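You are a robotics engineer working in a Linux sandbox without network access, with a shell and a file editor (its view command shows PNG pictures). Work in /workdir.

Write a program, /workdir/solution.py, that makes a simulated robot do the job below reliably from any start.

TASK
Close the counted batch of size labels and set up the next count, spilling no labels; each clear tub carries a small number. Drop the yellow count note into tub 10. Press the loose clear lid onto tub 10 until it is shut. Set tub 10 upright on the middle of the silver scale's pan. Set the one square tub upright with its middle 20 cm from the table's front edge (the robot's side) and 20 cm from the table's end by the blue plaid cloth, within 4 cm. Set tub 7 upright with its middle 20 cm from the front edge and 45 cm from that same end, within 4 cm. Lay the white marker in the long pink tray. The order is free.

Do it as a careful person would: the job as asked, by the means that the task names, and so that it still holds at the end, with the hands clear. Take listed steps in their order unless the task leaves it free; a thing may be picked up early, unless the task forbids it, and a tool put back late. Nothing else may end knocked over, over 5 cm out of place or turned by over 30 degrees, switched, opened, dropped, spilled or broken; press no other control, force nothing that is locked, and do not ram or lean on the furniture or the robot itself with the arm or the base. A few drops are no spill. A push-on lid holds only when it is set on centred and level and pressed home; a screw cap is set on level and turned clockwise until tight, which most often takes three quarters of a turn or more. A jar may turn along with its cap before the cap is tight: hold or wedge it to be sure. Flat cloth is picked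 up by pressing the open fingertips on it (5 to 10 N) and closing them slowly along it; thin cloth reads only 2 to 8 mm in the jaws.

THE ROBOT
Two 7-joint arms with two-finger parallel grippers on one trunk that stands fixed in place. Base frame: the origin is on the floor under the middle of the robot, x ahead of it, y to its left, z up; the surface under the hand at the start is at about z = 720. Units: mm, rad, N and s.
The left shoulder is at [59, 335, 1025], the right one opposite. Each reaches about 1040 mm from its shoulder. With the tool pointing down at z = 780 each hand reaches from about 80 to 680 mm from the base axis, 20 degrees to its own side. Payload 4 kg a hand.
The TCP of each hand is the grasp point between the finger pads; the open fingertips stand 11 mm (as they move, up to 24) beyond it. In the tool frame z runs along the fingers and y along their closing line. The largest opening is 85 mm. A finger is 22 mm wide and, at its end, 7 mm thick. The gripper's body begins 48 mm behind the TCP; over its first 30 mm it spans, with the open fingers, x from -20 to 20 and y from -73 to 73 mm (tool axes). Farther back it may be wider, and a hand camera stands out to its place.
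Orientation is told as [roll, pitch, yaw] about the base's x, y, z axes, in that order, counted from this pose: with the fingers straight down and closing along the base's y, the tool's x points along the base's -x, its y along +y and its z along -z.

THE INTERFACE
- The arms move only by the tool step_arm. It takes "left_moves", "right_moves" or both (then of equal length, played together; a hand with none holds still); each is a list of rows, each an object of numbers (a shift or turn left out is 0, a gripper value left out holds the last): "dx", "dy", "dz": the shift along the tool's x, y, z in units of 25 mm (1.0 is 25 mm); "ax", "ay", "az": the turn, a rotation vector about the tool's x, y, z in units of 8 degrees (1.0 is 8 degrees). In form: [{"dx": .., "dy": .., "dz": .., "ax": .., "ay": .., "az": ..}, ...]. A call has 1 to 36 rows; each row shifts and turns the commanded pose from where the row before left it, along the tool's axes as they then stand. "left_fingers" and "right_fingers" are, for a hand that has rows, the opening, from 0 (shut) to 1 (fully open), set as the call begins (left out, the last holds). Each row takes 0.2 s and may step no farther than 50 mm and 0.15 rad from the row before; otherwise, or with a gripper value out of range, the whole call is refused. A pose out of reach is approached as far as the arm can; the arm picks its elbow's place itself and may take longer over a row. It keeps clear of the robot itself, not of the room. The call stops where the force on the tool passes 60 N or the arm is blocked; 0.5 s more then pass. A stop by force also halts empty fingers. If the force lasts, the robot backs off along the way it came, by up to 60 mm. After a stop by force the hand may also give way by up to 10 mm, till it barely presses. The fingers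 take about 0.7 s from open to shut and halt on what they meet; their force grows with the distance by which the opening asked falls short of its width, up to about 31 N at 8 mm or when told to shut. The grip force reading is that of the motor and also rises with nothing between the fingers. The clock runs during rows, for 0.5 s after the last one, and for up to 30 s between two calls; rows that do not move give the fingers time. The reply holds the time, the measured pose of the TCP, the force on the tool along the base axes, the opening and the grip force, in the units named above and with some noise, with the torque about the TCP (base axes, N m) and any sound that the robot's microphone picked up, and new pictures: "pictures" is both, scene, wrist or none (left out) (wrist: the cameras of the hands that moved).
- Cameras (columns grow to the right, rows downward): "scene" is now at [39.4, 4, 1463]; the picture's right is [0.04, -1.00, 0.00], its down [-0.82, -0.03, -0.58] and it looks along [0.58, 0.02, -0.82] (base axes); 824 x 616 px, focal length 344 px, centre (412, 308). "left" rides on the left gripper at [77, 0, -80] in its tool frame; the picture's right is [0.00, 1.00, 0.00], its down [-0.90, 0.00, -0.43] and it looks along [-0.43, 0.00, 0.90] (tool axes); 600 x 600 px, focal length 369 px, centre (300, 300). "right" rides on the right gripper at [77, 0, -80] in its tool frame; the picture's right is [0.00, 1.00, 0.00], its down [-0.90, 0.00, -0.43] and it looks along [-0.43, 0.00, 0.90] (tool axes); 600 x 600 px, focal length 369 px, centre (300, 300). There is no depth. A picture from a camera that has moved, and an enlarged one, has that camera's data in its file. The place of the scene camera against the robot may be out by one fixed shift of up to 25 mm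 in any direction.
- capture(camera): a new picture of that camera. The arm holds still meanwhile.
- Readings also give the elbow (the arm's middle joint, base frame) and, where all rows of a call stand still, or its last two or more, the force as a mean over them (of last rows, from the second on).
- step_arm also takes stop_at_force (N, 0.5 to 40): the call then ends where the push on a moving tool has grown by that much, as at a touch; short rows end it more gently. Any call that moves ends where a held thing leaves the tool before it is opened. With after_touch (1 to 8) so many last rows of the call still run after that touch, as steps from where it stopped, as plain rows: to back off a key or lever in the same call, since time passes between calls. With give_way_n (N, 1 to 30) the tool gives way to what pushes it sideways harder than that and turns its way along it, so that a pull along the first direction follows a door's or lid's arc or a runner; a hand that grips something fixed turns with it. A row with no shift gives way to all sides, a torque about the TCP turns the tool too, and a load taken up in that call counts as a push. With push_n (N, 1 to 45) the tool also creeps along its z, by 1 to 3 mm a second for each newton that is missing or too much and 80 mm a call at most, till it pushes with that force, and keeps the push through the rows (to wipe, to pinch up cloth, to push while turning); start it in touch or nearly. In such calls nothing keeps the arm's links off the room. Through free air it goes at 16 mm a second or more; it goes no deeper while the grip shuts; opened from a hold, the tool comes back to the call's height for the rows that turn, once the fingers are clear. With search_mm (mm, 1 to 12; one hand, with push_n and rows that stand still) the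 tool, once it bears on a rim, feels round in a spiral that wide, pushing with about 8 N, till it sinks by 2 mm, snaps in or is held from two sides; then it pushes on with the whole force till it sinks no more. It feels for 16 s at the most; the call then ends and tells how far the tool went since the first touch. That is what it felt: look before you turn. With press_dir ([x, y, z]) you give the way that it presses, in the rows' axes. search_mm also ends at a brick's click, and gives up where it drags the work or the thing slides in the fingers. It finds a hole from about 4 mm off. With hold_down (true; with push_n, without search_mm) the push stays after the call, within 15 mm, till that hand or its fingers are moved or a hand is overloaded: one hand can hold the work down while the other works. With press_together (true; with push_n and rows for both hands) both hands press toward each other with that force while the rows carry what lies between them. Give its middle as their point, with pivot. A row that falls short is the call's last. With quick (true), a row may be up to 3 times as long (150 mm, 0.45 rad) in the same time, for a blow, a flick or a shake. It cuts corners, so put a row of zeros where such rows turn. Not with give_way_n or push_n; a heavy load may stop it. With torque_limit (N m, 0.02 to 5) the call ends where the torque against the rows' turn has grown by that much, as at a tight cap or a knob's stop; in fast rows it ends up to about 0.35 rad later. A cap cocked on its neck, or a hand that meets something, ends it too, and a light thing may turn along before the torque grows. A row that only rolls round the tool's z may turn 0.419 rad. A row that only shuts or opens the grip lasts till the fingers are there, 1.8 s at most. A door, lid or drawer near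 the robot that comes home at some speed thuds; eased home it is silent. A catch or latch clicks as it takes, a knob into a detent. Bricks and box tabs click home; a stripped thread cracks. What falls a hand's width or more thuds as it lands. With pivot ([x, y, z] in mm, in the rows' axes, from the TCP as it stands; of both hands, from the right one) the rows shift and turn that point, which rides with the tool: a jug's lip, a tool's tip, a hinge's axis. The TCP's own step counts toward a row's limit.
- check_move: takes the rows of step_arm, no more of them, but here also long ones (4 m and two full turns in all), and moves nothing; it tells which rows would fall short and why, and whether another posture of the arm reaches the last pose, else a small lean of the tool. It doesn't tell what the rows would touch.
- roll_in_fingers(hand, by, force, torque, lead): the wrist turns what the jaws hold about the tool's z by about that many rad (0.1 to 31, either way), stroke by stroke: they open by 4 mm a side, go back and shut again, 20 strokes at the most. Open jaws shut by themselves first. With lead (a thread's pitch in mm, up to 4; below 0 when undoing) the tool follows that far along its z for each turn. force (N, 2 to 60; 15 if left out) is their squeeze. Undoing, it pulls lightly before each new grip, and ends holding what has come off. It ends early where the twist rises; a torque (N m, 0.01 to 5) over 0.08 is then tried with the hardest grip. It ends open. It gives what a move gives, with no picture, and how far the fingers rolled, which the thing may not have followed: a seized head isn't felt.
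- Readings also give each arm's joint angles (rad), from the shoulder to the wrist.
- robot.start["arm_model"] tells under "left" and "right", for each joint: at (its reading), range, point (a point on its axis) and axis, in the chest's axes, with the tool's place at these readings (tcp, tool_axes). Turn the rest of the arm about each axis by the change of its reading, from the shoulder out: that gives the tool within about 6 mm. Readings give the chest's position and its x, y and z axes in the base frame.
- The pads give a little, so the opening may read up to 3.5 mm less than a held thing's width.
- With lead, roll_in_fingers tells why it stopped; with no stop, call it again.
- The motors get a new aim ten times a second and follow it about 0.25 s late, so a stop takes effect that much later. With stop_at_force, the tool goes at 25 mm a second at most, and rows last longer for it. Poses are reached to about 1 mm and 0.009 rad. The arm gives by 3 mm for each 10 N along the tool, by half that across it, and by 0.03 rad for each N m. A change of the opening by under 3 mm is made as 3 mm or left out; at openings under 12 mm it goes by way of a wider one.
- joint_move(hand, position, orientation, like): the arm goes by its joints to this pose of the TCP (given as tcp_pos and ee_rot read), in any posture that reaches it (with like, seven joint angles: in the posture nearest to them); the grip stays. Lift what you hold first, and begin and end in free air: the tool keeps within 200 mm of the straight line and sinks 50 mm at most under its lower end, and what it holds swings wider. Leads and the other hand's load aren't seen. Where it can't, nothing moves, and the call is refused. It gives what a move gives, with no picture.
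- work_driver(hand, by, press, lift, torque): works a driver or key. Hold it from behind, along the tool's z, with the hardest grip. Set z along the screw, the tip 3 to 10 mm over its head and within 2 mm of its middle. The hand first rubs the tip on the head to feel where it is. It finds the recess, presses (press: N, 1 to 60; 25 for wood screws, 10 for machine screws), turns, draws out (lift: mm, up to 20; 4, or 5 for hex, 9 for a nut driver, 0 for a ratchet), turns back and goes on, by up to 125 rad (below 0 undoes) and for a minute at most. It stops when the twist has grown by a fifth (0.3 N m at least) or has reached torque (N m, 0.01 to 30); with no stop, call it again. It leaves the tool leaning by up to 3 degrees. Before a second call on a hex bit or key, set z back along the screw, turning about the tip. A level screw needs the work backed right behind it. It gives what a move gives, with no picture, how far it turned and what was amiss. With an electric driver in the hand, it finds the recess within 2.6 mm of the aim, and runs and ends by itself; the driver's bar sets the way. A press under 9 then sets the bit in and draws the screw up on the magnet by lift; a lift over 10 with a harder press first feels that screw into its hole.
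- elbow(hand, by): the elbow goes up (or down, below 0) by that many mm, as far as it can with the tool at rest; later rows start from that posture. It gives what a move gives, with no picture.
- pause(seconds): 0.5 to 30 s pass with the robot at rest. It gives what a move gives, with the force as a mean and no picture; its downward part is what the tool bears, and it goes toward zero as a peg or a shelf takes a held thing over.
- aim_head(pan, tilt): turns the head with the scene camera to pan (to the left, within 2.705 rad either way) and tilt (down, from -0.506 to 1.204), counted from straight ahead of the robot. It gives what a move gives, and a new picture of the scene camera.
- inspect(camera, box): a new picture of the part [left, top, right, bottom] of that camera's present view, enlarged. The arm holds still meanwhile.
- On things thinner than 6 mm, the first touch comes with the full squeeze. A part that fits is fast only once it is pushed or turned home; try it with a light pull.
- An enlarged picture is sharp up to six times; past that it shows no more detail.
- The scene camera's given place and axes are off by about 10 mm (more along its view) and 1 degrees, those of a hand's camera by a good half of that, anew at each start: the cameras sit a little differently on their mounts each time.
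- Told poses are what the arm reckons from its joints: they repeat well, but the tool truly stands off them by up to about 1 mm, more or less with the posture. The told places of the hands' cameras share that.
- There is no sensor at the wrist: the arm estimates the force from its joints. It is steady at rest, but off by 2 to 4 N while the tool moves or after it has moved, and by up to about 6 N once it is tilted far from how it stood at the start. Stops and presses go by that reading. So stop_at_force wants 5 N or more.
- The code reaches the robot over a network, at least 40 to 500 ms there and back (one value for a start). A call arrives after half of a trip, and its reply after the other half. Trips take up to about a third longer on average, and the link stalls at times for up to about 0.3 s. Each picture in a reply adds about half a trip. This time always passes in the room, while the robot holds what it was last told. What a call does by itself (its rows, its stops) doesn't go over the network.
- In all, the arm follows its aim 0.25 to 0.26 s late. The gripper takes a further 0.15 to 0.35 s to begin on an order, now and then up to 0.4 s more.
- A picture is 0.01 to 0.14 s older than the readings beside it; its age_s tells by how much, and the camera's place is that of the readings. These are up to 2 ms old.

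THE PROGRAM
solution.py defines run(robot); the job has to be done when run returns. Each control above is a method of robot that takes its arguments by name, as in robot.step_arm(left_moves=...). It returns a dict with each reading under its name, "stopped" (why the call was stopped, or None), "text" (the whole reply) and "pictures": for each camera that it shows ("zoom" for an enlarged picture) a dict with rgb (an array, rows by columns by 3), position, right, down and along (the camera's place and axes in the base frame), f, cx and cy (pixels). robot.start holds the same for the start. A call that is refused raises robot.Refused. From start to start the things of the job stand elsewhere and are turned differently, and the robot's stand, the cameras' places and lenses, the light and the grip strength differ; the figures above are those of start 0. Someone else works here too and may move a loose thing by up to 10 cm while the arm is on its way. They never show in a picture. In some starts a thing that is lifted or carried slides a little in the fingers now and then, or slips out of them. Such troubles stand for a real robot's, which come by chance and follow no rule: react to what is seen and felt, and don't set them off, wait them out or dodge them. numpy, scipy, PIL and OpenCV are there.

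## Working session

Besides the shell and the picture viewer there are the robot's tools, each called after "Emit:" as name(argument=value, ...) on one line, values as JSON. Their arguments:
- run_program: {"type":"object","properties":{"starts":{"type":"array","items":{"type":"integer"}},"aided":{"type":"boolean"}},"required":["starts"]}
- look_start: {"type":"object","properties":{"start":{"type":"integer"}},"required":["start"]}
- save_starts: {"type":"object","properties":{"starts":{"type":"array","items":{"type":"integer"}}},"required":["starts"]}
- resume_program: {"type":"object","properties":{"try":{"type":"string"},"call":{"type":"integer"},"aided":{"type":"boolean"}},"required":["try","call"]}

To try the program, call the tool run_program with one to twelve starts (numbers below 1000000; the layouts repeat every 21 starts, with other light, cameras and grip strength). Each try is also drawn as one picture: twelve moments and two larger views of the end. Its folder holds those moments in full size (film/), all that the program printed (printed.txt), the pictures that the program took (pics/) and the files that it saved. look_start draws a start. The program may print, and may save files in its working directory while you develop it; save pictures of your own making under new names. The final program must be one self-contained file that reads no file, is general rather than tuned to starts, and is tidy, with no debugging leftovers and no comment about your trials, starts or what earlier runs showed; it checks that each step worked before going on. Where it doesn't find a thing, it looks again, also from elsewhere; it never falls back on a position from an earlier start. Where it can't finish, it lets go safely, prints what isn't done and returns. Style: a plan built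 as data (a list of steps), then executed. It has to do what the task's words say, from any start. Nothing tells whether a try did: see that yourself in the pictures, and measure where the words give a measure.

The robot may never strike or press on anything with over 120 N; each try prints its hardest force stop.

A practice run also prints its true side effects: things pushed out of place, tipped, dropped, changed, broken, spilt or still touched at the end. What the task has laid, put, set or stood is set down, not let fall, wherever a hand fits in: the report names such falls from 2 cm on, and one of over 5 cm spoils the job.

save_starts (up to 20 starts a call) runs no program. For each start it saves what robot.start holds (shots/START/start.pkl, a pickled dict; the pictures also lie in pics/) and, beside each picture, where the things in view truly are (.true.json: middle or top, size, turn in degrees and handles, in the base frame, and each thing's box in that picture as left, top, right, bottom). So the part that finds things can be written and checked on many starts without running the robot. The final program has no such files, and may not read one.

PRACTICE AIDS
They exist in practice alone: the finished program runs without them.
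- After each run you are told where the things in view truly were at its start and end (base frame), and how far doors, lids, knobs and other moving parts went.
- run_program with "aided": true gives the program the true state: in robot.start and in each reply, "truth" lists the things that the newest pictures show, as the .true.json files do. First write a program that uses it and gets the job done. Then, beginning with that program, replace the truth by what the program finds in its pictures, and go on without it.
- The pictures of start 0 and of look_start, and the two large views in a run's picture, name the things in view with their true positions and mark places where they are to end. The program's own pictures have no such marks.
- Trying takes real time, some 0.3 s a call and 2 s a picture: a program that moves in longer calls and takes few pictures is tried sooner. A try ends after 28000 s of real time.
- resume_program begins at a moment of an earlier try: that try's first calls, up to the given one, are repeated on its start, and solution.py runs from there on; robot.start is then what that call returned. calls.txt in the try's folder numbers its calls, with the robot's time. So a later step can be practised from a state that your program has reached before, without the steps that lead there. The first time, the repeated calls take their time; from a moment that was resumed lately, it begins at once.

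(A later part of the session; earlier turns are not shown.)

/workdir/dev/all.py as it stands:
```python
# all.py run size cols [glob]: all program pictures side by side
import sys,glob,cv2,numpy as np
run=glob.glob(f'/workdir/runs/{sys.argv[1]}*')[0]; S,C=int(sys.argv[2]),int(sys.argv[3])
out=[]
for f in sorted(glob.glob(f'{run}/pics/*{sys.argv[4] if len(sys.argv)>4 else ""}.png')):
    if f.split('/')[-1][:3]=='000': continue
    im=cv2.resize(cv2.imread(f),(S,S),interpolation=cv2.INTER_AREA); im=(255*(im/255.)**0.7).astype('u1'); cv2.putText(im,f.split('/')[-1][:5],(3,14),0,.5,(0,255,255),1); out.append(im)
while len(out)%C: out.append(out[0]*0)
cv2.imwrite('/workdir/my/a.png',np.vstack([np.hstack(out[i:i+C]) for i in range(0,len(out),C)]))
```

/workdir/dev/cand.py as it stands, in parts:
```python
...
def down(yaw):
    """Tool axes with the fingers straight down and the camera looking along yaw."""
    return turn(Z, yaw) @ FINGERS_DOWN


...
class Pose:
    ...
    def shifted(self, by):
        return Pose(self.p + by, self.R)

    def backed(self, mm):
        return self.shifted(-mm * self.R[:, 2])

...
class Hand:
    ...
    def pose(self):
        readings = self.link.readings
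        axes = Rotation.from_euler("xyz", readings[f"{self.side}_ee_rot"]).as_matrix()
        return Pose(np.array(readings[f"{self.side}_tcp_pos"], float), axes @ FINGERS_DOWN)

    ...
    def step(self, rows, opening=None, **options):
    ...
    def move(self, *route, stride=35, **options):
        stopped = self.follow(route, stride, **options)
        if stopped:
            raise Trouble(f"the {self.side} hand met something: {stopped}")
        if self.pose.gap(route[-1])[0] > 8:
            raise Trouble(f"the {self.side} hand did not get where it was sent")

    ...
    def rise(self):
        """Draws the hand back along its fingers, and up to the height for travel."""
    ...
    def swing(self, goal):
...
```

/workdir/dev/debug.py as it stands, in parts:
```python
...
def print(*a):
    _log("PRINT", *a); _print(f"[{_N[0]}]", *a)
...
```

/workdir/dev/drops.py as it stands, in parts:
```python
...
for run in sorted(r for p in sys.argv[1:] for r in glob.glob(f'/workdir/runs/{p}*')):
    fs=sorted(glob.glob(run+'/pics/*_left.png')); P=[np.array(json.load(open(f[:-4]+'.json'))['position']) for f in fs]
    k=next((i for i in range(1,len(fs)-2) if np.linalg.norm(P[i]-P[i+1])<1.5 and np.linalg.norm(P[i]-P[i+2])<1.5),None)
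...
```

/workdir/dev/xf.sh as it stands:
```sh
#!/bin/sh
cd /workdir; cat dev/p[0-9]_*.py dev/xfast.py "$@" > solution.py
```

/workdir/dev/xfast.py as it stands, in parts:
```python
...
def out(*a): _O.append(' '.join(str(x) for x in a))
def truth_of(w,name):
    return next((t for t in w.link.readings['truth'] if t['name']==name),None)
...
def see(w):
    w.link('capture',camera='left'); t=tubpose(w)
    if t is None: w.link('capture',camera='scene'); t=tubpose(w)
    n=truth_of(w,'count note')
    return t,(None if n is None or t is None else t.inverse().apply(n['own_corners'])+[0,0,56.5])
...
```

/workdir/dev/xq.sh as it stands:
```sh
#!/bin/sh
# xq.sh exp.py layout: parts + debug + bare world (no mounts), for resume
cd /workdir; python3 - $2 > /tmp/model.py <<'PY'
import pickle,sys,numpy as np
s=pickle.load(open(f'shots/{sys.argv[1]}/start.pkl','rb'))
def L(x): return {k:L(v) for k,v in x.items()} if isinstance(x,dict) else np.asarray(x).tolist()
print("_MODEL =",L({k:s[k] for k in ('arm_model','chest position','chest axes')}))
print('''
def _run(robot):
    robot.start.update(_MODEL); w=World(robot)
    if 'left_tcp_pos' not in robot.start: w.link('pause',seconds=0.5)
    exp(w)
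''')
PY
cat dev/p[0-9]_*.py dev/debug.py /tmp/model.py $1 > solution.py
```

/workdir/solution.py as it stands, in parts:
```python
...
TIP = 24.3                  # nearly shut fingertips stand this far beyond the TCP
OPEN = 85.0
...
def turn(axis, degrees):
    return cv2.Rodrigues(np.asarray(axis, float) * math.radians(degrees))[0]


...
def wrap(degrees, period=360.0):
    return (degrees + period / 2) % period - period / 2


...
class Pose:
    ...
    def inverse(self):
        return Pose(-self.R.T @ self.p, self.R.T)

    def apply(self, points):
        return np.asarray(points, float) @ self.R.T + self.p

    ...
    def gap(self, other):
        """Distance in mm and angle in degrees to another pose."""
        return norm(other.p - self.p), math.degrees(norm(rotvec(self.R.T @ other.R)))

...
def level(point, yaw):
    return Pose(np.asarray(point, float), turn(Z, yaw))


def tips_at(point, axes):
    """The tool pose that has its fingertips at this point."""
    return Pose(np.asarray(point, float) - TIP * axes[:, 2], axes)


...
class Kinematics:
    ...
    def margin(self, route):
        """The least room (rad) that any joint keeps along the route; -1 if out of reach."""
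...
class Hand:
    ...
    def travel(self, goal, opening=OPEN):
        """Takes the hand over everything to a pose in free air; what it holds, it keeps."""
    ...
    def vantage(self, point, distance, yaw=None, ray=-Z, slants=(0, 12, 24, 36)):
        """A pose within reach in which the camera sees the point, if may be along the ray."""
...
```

View /workdir/my/a.png

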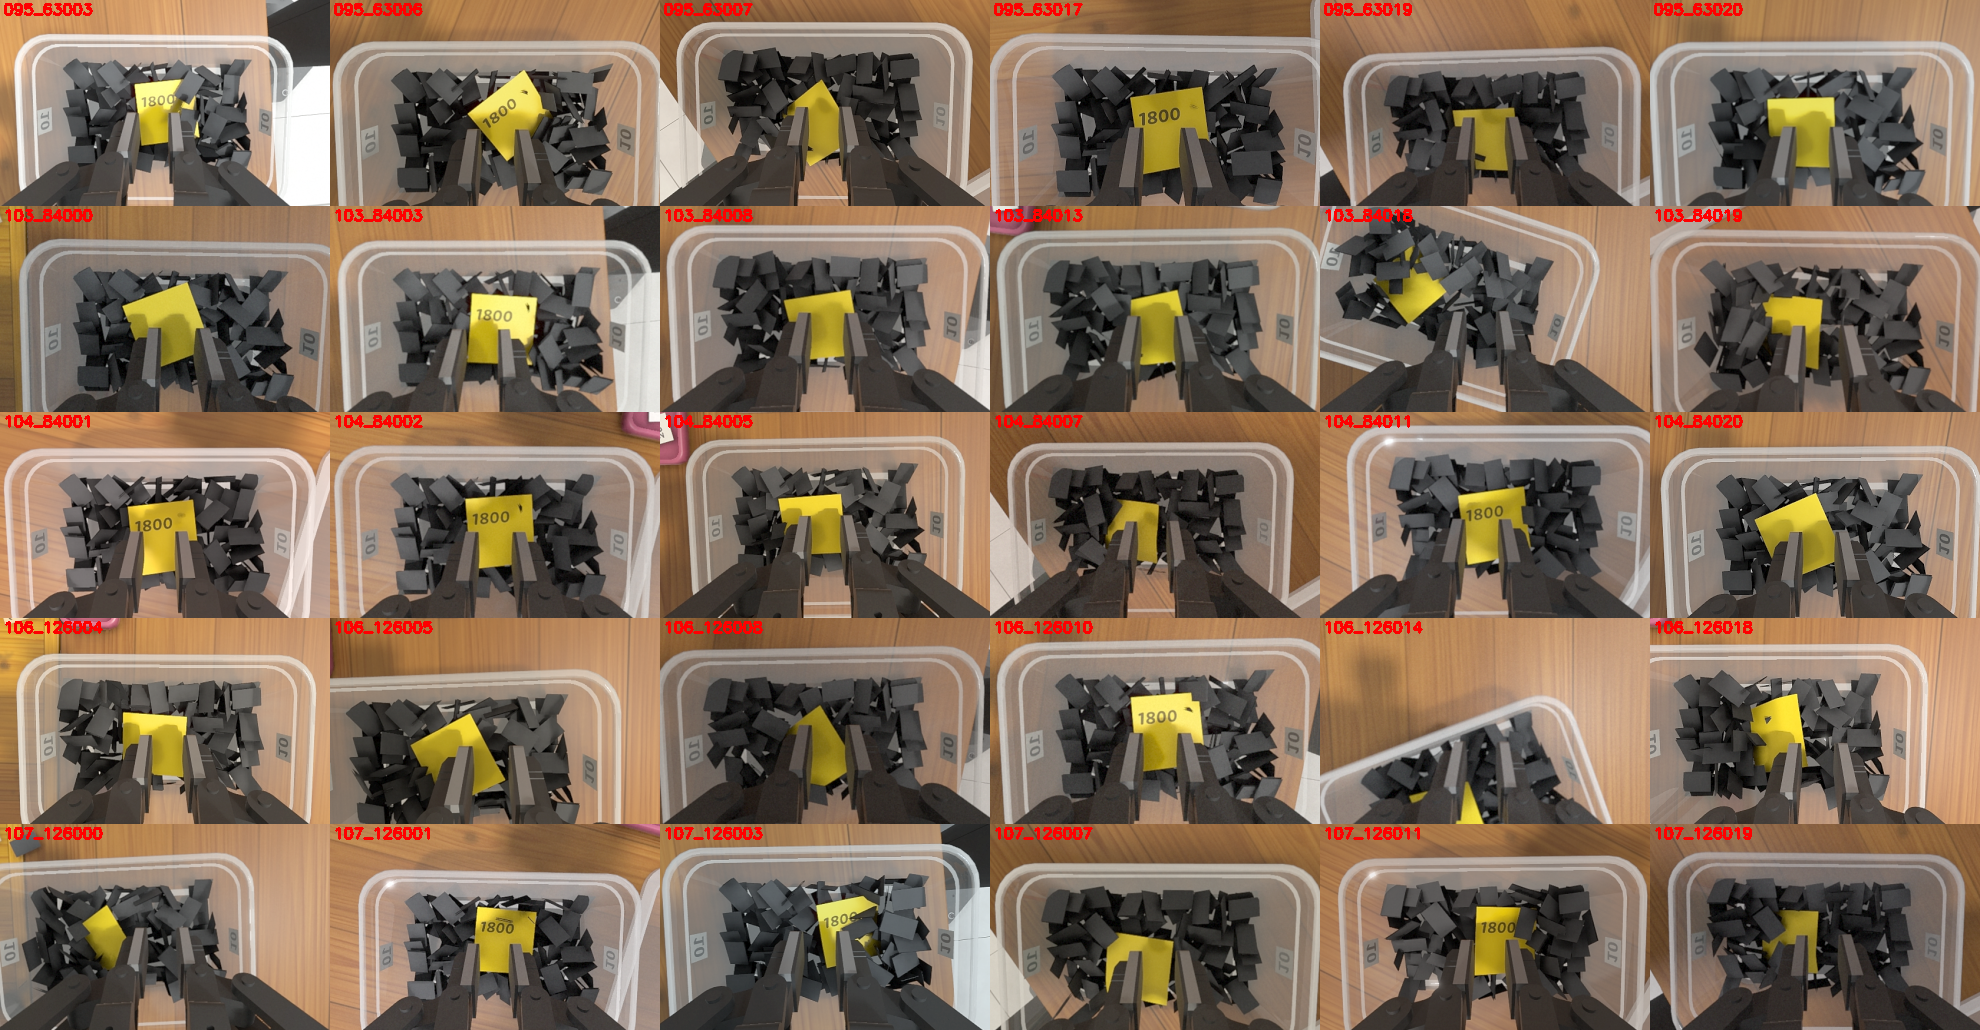

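```bash
cd /workdir && cat > /tmp/e.py <<'E'
def hide(w):
    h=w.hands[0]; h.rise(); h.swing(Pose(np.array([200,700,1040.]),down(90))); w.link('aim_head',pan=2.6,tilt=-0.5)
def exp(w):
    h=w.hands[0]
    def st(tag):
        w.link('capture',camera='left')
        n=_T.get('count note'); t=_T.get('number 10 tub')
        print(tag,t and (t['centre'][:2],t['yaw']), n and ' '.join('%d,%d'%(c[0],c[2]-720) for c in n['own_corners']))
    drop=h.pose.shifted(-55*Z+17*X)
    h.move(drop.shifted(6*Z),stride=10); st(6)
    for d in (0,-3,-6,-9):
        h.move(drop.shifted(d*Z),stride=1); st(d)
    h.step([{}],4.5); st('open')
    w.link('pause',seconds=2); st('2')
    h.move(h.pose.shifted(-6*X+1*Z),stride=1); st('back')
    h.move(h.pose.backed(12),stride=1); st('back')
    h.move(h.pose.backed(30),stride=5); st('back')
    w.link('pause',seconds=5); st('5')
    hide(w)
E
dev/xq.sh /tmp/e.py 0
```

```text
(no output)
```

Emit:
resume_program(try="107_start126000", call=103, aided=true)

```text
start 126000: the program ran to its end; ended at 312 s after 25 calls; force stops 0; side effects: none; picture: runs/111_start126000/film.png
truly, at the start (base frame, mm): count note middle [490.0, 260.0, 721.0], its own corners [[461.0, 273.0, 722.0], [476.0, 232.0, 722.0], [519.0, 247.0, 720.0], [504.0, 288.0, 720.0]], 100% lying open; number 10 tub middle [490.0, 40.0, 749.0], turned -90.0 degrees; kitchen scale pan top [438.0, -300.0, 738.0], turned -90.0 degrees; marker pen middle [684.0, 8.0, 727.0], turned -37.0 degrees; pen tray top [575.0, -299.0, 724.0], turned 92.0 degrees; number 7 tub middle [778.0, -84.0, 742.0], turned -101.0 degrees; square number 8 tub middle [700.0, 206.0, 756.0], turned -90.0 degrees; xxxl size label middle [650.0, 214.0, 729.0], its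 own corners [[659.0, 224.0, 730.0], [645.0, 227.0, 729.0], [641.0, 203.0, 728.0], [654.0, 201.0, 730.0]], 100% lying open; xxxl size label middle [642.0, 182.0, 728.0], its own corners [[648.0, 194.0, 730.0], [636.0, 193.0, 725.0], [635.0, 170.0, 726.0], [648.0, 170.0, 733.0]], 100% lying open; xxxl size label middle [647.0, 243.0, 727.0], its own corners [[653.0, 256.0, 725.0], [639.0, 254.0, 725.0], [642.0, 230.0, 727.0], [656.0, 232.0, 728.0]], 100% lying open; xxxl size label middle [655.0, 236.0, 730.0], its own corners [[659.0, 222.0, 731.0], [668.0, 232.0, 733.0], [652.0, 249.0, 728.0], [642.0, 239.0, 728.0]], 100% lying open; xxxl size label middle [657.0, 208.0, 731.0], its own corners [[649.0, 197.0, 732.0], [643.0, 209.0, 732.0], [665.0, 219.0, 730.0], [671.0, 206.0, 730.0]], 100% lying open; xxl size label middle [651.0, 198.0, 727.0], its own corners [[653.0, 184.0, 726.0], [640.0, 190.0, 725.0], [649.0, 212.0, 728.0], [662.0, 206.0, 728.0]], 100% lying open; xxxl size label middle [648.0, 174.0, 729.0], its own corners [[644.0, 187.0, 727.0], [657.0, 185.0, 731.0], [653.0, 161.0, 731.0], [640.0, 163.0, 728.0]], 100% lying open; xxxl size label middle [661.0, 207.0, 732.0], its own corners [[648.0, 205.0, 733.0], [657.0, 194.0, 734.0], [675.0, 210.0, 730.0], [665.0, 221.0, 731.0]], 100% lying open; xxxl size label middle [649.0, 176.0, 728.0], its own corners [[659.0, 167.0, 730.0], [662.0, 181.0, 730.0], [640.0, 185.0, 725.0], [637.0, 172.0, 725.0]], 100% lying open
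truly, at the end (base frame, mm): count note middle [525.0, 45.0, 741.0], its own corners [[501.0, 66.0, 743.0], [545.0, 69.0, 736.0], [548.0, 23.0, 738.0], [505.0, 20.0, 745.0]], 100% lying open; number 10 tub middle [507.0, 43.0, 749.0], turned -89.0 degrees; marker pen middle [574.0, -298.0, 731.0], turned 2.0 degrees; number 7 tub middle [778.0, -84.0, 742.0], turned -101.0 degrees; square number 8 tub middle [700.0, 206.0, 756.0], turned -90.0 degrees; kitchen scale tare button middle [334.0, -355.0, 739.0], slid to -0.0 (shut 0.0, open 2.0); count slip middle [578.0, -481.0, 724.0], its own corners [[590.0, -489.0, 725.0], [584.0, -468.0, 725.0], [566.0, -473.0, 725.0], [572.0, -494.0, 725.0]], 100% lying open; kitchen scale middle [420.0, -300.0, 729.0], turned -90.0 degrees; filled mailing bag middle [670.0, -413.0, 765.0]; long pink tray middle [573.0, -299.0, 725.0], turned 92.0 degrees
truly, parts that move: kitchen scale tare button slides from 0 (shut) to 2 (open) mm: -0 at the start, -0 to -0 on the way, -0 at the end
[2] 6 ([490.0, 40.0], -90.0) 494,61 520,26 521,26 494,61
[4] 0 ([490.0, 40.0], -90.0) 495,56 521,21 522,21 495,56
[6] -3 ([490.0, 40.0], -90.0) 495,52 522,17 523,18 495,53
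[8] -6 ([490.0, 40.0], -90.0) 495,49 522,15 523,15 495,50
[10] -9 ([490.0, 40.0], -90.0) 495,46 522,11 523,12 496,46
[12] open ([509.0, 43.0], -88.0) 501,23 544,16 548,18 505,25
[14] 2 ([509.0, 43.0], -88.0) 501,23 545,16 548,18 505,25
[16] back ([507.0, 43.0], -89.0) 501,23 545,16 548,18 505,25
[18] back ([507.0, 43.0], -89.0) 501,23 545,16 548,18 505,25
[20] back ([507.0, 43.0], -89.0) 501,23 545,16 548,18 505,25
[22] 5 ([507.0, 43.0], -89.0) 501,23 545,16 548,18 505,25
calls 25 cpu 1
```

```bash
cd /workdir && python3 dev/all.py 111 330 6 left
```

```text
(no output)
```

View /workdir/my/a.png

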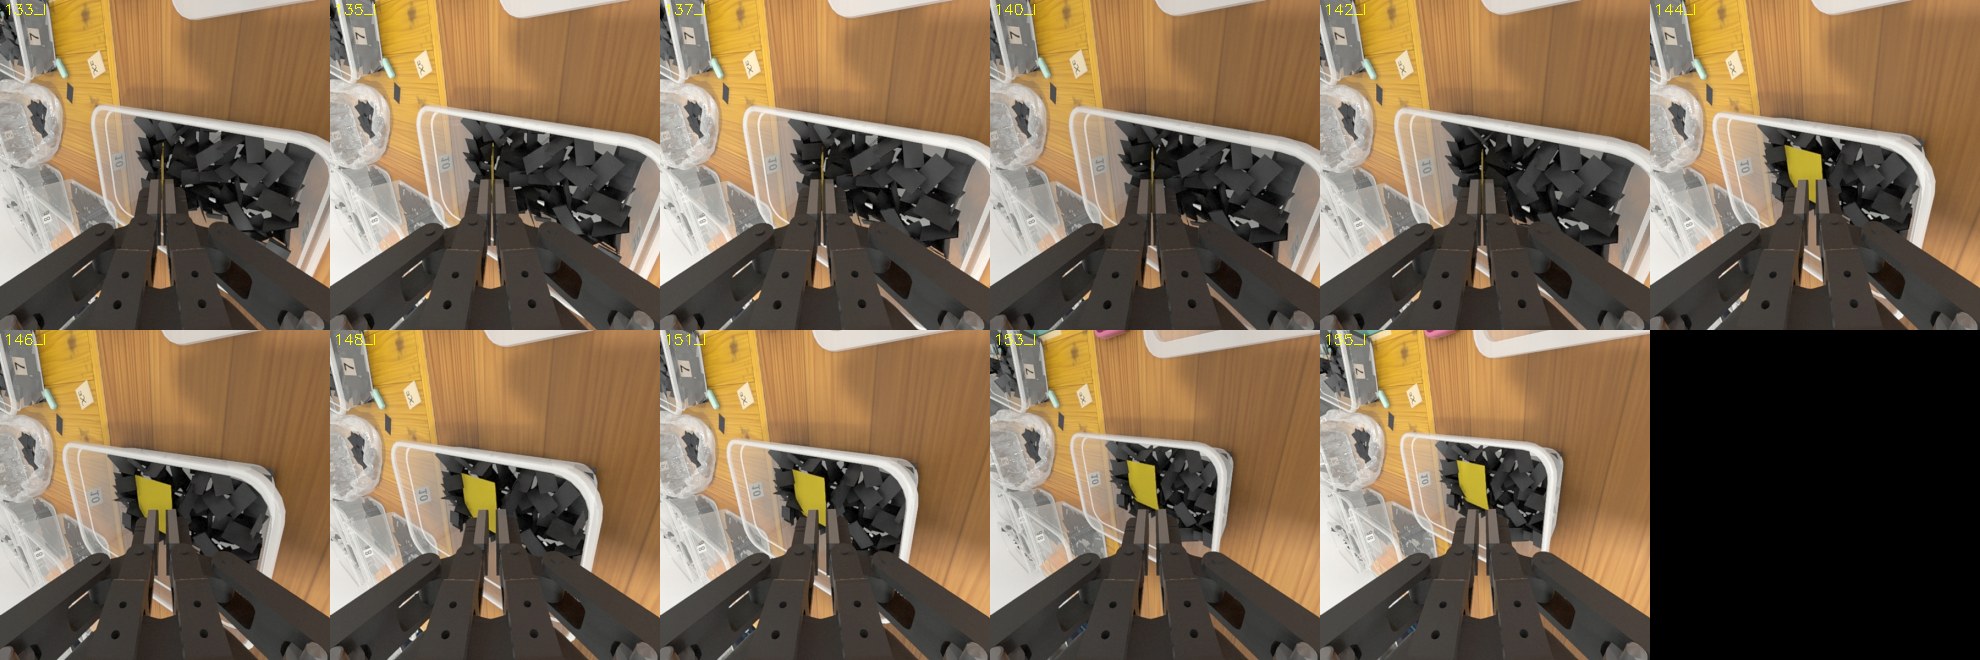

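```bash
cd /workdir && for f in $(ls runs/*/x.txt); do r=$(dirname $f); echo "## ${r#runs/}"; cut -c1-150 $f | grep -v held | head -7; done | head -230; for n in $(ls runs/*/x.txt | cut -d/ -f2 | cut -d_ -f1 | sort -u); do r=$(ls -d runs/${n}_* | head -1); echo "#### $n"; sed -n '/^def trial/,$p' $r/solution.py | head -14 | cut -c1-230; done | head -90
```

```text
## 041_start0
Traceback (most recent call last):
  File "solution.py", line 1519, in run
    w=fast_world(robot); h=w.hands[0]; take_note(w,h)
  File "solution.py", line 1491, in fast_world
    w=World(robot); s=truth_of(w,'kitchen scale')['centre']
                      ~~~~~~~~~~~~~~~~~~~~~~~~~~~^^^^^^^^^^
TypeError: 'NoneType' object is not subscriptable
## 041_start3
  t6 [-5.4  3.5] 12,-22,19 -33,-20,19 -31,25,19 13,25,19
  t27 [-5.4  3.5] 12,-22,19 -33,-20,19 -31,25,19 13,25,19
EVENTS 6:6
## 041_start5
  t6 [-14.9  -8.3] 27,-20,25 -14,-33,14 -29,10,24 12,22,34
  t24 [-14.9  -8.3] 27,-21,24 -15,-33,15 -28,9,24 13,21,34
EVENTS 6:17
## 041_start6
Traceback (most recent call last):
  File "solution.py", line 1519, in run
    w=fast_world(robot); h=w.hands[0]; take_note(w,h)
  File "solution.py", line 1491, in fast_world
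    w=World(robot); s=truth_of(w,'kitchen scale')['centre']
                      ~~~~~~~~~~~~~~~~~~~~~~~~~~~^^^^^^^^^^
TypeError: 'NoneType' object is not subscriptable
## 042_start0
  low [0. 0.] 3,-23,52 -25,-20,18 -24,26,21 4,23,54
  open [-9.  1.] 9,-14,16 -32,-26,6 -46,17,13 -5,29,24
  t6 [-9.  1.] 8,-18,15 -34,-27,6 -45,17,14 -3,26,23
EVENTS 6:9
## 042_start3
  low [0. 0.] 2,-23,51 -26,-21,18 -26,25,20 4,24,53
  open [0. 0.] 3,-26,32 -36,-32,13 -41,14,7 -1,20,26
  t6 [0. 0.] -2,-26,26 -40,-32,5 -47,13,4 -8,19,25
  t28 [0. 0.] -4,-28,25 -43,-33,5 -48,13,4 -9,18,24
EVENTS 
## 042_start5
  low [0. 0.] 4,-23,52 -25,-20,19 -24,26,21 7,23,52
  open [-7.9 -3.1] 9,-21,29 -32,-29,16 -42,16,21 -1,23,34
  t6 [-8.9 -4.2] 13,-15,21 -29,-26,19 -42,18,20 1,29,21
  t24 [-8.9 -4.2] 13,-15,21 -29,-26,19 -42,18,20 1,29,21
EVENTS 6:10
## 042_start6
  low [0. 0.] 2,-23,53 -27,-20,20 -25,26,22 3,24,56
  open [-8.8 -2.8] 10,-22,24 -34,-17,19 -29,28,19 14,23,24
  t7 [-8.8 -2.8] 10,-22,24 -34,-18,17 -30,27,19 13,24,26
EVENTS 7:9
## 043_start2022
  t4 [-3.8  2.5] 8,26,23 -33,13,12 -20,-31,17 21,-18,29
  t20 [-3.8  2.5] 8,26,23 -33,13,12 -20,-31,17 21,-18,29
EVENTS 4:5
## 044_start2019
  t4 [-4.   0.5] 15,-26,25 -27,-31,13 -34,15,12 9,20,24
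  t9 [-52.2   0.1] -11,-39,18 -52,-26,11 -39,18,15 2,4,22
  t30 [-20.5   5. ] -8,-40,17 -51,-28,12 -38,16,16 3,4,21
EVENTS 4:4 9:48 push (54) push (21)
## 068_start16
side 2
  low t54 [0. 0.] 0 76,22,71 65,23,29 65,-23,28 76,-24,70
  open t56 [1.3 0.5] 0 69,25,48 63,26,4 64,-21,4 72,-21,48
  wait t59 [1.3 0.5] 0 69,25,48 63,26,4 64,-21,4 72,-21,48
  wait t66 [1.3 0.5] 0 69,25,48 63,26,4 64,-21,4 72,-21,48
  nudged t78 [ -6.5 -14.6] 8 69,26,48 63,25,4 65,-21,4 71,-20,48
  nudged t85 [-15.2   0.2] 1 69,25,48 62,25,4 65,-20,4 71,-21,48
## 068_start3
side 3
  low t54 [1.  0.1] 0 49,20,74 39,20,31 40,-26,30 50,-26,73
  open t56 [1.  0.1] 0 42,23,48 35,24,5 38,-22,4 46,-22,47
  wait t59 [1.  0.1] 0 42,23,48 35,24,5 38,-22,4 46,-22,47
  wait t66 [1.  0.1] 0 42,23,48 35,24,5 38,-22,4 46,-22,47
  nudged t75 [46.3 28. ] 23 42,24,48 35,24,5 37,-22,4 45,-22,48
  SELF t81 [81.7 45.8] 62 43,22,48 37,22,4 36,-24,4 43,-24,48
## 068_start5
side 2
  low t54 [0. 0.] 0 79,22,75 63,23,34 63,-23,33 78,-24,74
  open t56 [0. 0.] 0 70,24,48 63,24,4 64,-22,4 71,-22,48
  wait t59 [0. 0.] 0 70,24,48 63,24,4 64,-22,4 71,-22,48
  wait t66 [0. 0.] 0 70,24,48 63,24,4 64,-22,4 71,-22,48
  nudged t78 [ -5.7 -16.1] 8 69,24,48 63,23,4 65,-22,4 71,-23,48
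  nudged t85 [-9.  -1.2] 6 69,23,48 62,24,4 64,-23,4 71,-22,48
## 068_start9
side 0
  low t55 [0. 0.] 0 77,-22,73 68,-22,30 67,24,30 77,24,73
  open t58 [-1.2 -2.9] -2 70,-16,40 45,-17,4 45,29,4 70,30,40
  wait t60 [-1.2 -2.9] -2 70,-16,40 45,-17,4 45,29,4 70,30,40
  wait t67 [-1.2 -2.9] -2 70,-16,40 45,-17,4 45,29,4 70,30,40
  nudged t80 [-6.1 13.5] -9 71,-17,40 45,-16,4 45,29,4 70,29,40
  nudged t87 [-12.1  -1.2] -3 69,-16,39 43,-16,4 44,30,4 70,30,39
## 069_start16
  nudged t24 [ 0.2 15.2] 0 -131,-215,2 -128,-172,2 -173,-168,0 -176,-212,0
  nudged t31 [ 0.5 -1.3] 0 -131,-199,2 -128,-155,2 -174,-151,0 -177,-195,0
  nudged t38 [ 0.2 15.2] -1 -127,-218,2 -125,-174,2 -170,-171,0 -173,-215,0
  nudged t44 [ 0.5 -1.3] 0 -131,-199,2 -128,-155,2 -174,-151,0 -177,-195,0
  nudged t51 [-0.2 14.3] -1 -127,-217,2 -125,-173,2 -170,-170,0 -172,-214,0
  nudged t58 [-0.3 -3.1] -1 -127,-199,2 -125,-156,2 -170,-153,0 -172,-196,0
  nudged t70 [ -3. -14.] -1 -200,141,2 -156,139,2 -153,184,0 -197,187,0
## 070_start0
  low2 t58 [0. 0.] 0 72,22,69 67,22,26 68,-24,26 73,-24,70
  wait t64 [16.  4.] 6 70,24,48 63,24,4 63,-22,4 70,-22,48
  drift 3/15 18/19 12/17 13/17 1/16 1/16 0/16 -2/16
  end t133 [63. 14.] 10 70,23,48 64,23,4 61,-22,4 68,-23,48
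## 070_start12
  low0 t54 [0. 0.] 0 72,-23,70 68,-23,26 68,23,26 72,24,69
  wait t60 [0. 0.] 0 71,-28,48 65,-28,4 65,17,4 71,17,48
  drift 2/15 SELF(-5,-35) -34/73 SELF(-52,-37) -45/40 4/10 SELF(-4,7) 5/10 SELF(-3,-4) -2/11 SELF(-1,2) 3/8 SELF(-3,-5) 4/11 SELF(-3,5)
  end t120 [-187.9  -62.6] 17 -74,28,17 -55,29,-23 -54,-17,-23 -73,-18,17
## 070_start18
  low0 t50 [0. 0.] 0 72,-20,73 69,-28,29 67,19,22 71,25,65
  wait t55 [0. 0.] 0 71,-24,48 65,-23,4 64,23,4 71,22,48
  drift -0/16 -0/17 -3/16 0/15 -0/16 2/15 0/17 -4/16
  end t111 [-7.8  3.4] -16 72,-26,48 64,-25,4 65,20,4 71,21,48
## 070_start3
  low2 t51 [0. 0.] 0 73,-22,72 69,-22,28 68,24,28 73,25,72
  wait t57 [0. 0.] 0 71,-19,48 64,-19,4 65,27,4 72,27,48
  drift -4/16 2/16 -2/16 4/16 1/15 3/17 2/16 2/16
  end t119 [3.6 4.4] 21 71,-19,48 65,-19,4 64,27,4 72,27,48
## 070_start6
  low0 t59 [0. 0.] 0 73,-23,71 68,-24,28 68,23,28 73,22,71
  wait t66 [51.4 16.2] 20 28,-20,30 65,-21,6 64,25,4 27,26,27
  drift 1/16 1/15 -2/17 -6/17 -2/15 1/16 -3/16 1/16
  end t136 [39.1 12.7] 18 29,-21,32 65,-22,6 65,23,4 29,24,30
## 070_start9
  low0 t55 [0. 0.] 0 73,-23,71 69,-23,27 68,22,27 72,23,71
  wait t61 [0. 0.] 0 71,-24,48 64,-25,4 65,22,4 71,21,48
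  drift 5/15 6/15 5/15 9/16 7/15 6/16 2/15 3/15
  end t121 [48.  -2.4] -4 70,-24,48 62,-23,4 64,22,4 71,22,48
## 071_start0
margin 0.4766657934129791
w 6.8
20 20
26 26
32 32
38 38
44 44
#### 041
def trial(w,h,tub):
    way,end,flip=drop_way(h,tub,39,(8,0,-8.5))
    h.move(*way[1:3],stride=25); h.move(way[3],stride=10,stop_at_force=8)
    h.taken_at=None; t0=w.link.readings['time_s']; h.grip(18)
    leash(w,h,end,flip,t0)
#### 042
def trial(w,h,tub):
    c=held(w,h); beyond=c[:,2].max() if c is not None else 46-DEPTH
    zt=EDGE+beyond*math.cos(math.radians(LEAN))-56.5
    way,end,flip=drop_way(h,tub,LEAN,(XT,0,zt))
    h.move(*way[1:3],stride=25); h.move(way[3],stride=10,stop_at_force=8)
    def s(tag):
        t,c=see(w); out(' ',tag,(end.inverse()@t).p[:2],fmt(None if c is None else c*([1,1,1] if abs(wrap(t.yaw-end.yaw))<90 else [-1,-1,1])))
    s('low')
    h.taken_at=None; t0=w.link.readings['time_s']; h.step([{}],OPEN_TO); s('open')
    leash(w,h,end,flip,t0,30)
#### 043
#### 044
#### 068
def trial(w,h,tub):
    held(w,h)
    sides=(0,2) if round(tub.p[0])%2 else (1,3)
    way,side,flip=pick(h,tub,sides,lambda s,f:[wall_pose(tub,s,f,z,g,12) for z,g in ((85,20),(34,10),(34,-1),(25,-1))])
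    out('side',side)
    h.move(way[1],stride=25); h.move(*way[2:4],stride=10,stop_at_force=8); h.move(way[4],stride=5,stop_at_force=8)
    st(w,'low',tub,side); h.taken_at=None; h.grip(14); st(w,'open',tub,side)
    for s in (2,6): w.link('pause',seconds=s); st(w,'wait',tub,side)
    h.move(h.pose.shifted(25*Z),stride=10)
    wake(w,h,tub,side)
#### 069
#### 070
def trial(w,h,tub):
    c=held(w,h); hang=c[:,2].max() if c is not None else 35
    way,side,flip=pick(h,tub,(0,2),lambda s,f:[wall_pose(tub,s,f,z,g,4,hang) for z,g in ((85,20),(32,10),(32,-3),(61-hang,-3))])
    h.move(way[1],stride=25); h.move(*way[2:4],stride=10,stop_at_force=8); h.move(way[4],stride=5,stop_at_force=8)
    st(w,'low%d'%side,tub,side); h.taken_at=None; h.grip(14)
    w.link('pause',seconds=3); st(w,'wait',tub,side)
    h.move(h.pose.shifted(25*Z),stride=10)
    wake(w,h,tub,side,8)
#### 071
```

```bash
cd /workdir && cat > dev/xv.py <<'E'
import os,fcntl
def ticket():
    try:
        with open('/tmp/ticket','a+') as f:
            fcntl.flock(f,fcntl.LOCK_EX); f.seek(0); n=len(f.read()); f.write('x'); return n
    except Exception: return os.urandom(1)[0]
def ways(h,tub,lean,fx,fz,hang,rise=55):
    W=[]
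    for k,flip in product((0,1),(90,-90)):
        end=tub@level((0,0,0),180*k); ax=turn(Y,lean)@down(flip)
        drop=end@tips_at(np.array([-fx,0,fz-56.5])-hang*ax[:,2],ax)
        W.append(([h.pose,end@tips_at(76*Z,down(flip)),drop.shifted((rise+20-fz)*Z),drop],end))
    W.sort(key=lambda w:w[0][0].gap(w[0][1])[1])
    return max(W,key=lambda w:min(h.arm.margin(w[0]),0.25))
def rel(w,end):
    t,c=see(w)
    if t is None: return 'GONE'
    if c is not None: c=c*([-1,-1,1] if abs(wrap(t.yaw-end.yaw))<90 else [1,1,1])
    d=-(end.inverse()@t).p[:2]
    return '(%d,%d,%d°) %s'%(*d.round(),round(wrap(t.yaw-end.yaw,180)),'-' if c is None else ' '.join('%d/%d'%(round(p[0]),round(p[2])) for p in c))
def after(w,h,end,over):
    h.move(h.pose.backed(25),stride=8); h.move(over,stride=25); w.link('pause',seconds=3); out('end',rel(w,end))
    h.travel(h.vantage(end.p,430),OPEN); w.link('capture',camera='left')
def plain(w,h,tub,lean,fx,fz,opening=10):
    c=h.pose.inverse().apply(truth_of(w,'count note')['own_corners'])[:,2].max()-TIP if truth_of(w,'count note') else 35.5
    way,end=ways(h,tub,lean,fx,fz,c); out('hang %.0f'%c,'dir %d'%(round(wrap(end.yaw-tub.yaw)/180)%2))
    h.move(*way[1:3],stride=25)
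    h.move(way[3].shifted(max(0,30-fz)*Z),stride=10,stop_at_force=8); h.move(way[3],stride=1.5)
    out('low',rel(w,end)); h.taken_at=None; h.step([{}],opening); h.step([{}]); out('open',rel(w,end))
    after(w,h,end,way[1])
def trial(w,h,tub):
    name,f,args=VARIANTS[ticket()%len(VARIANTS)]; out(name); f(w,h,tub,*args)
E
cat > /tmp/v.py <<'E'
VARIANTS=[('G',plain,(45,60,22)),('E',plain,(0,0,8))]
E
cat > dev/vs.py <<'E'
# vs.py run: summary lines and a montage (before, after, wide) of a drop experiment
import sys,glob,cv2,numpy as np
R=[]
for run in sorted(r for p in sys.argv[1:] for r in glob.glob(f'/workdir/runs/{p}_*')):
    try: L=open(run+'/x.txt').read().strip().split('\n')
    except Exception: continue
    R.append((L[0],run,L))
R.sort(); out=[]
for name,run,L in R:
    print(run.split('start')[1],' | '.join(L)[:330])
    fs=sorted(glob.glob(run+'/pics/*_left.png'))
    if len(fs)<5: continue
    a=cv2.resize(cv2.imread(fs[-2])[130:400,120:480],(240,180),interpolation=cv2.INTER_AREA); b=cv2.resize(cv2.imread(fs[-1])[0:480],(420,336),interpolation=cv2.INTER_AREA)
    im=np.zeros((336,660,3),'u1'); im[:180,:240]=a; im[:,240:]=b; im=(255*(im/255.)**0.7).astype('u1')
    cv2.putText(im,name+' '+run.split('start')[1],(3,230),0,.8,(0,255,255),2); out.append(im)
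while len(out)%3: out.append(out[0]*0)
cv2.imwrite('/workdir/my/a.png',np.vstack([np.hstack(out[i:i+3]) for i in range(0,len(out),3)]))
E
rm -f /tmp/ticket; dev/xf.sh dev/xv.py /tmp/v.py; python3 -m pyflakes solution.py | grep -v redefin | head
```

```text
python3.13: No module named pyflakes
```

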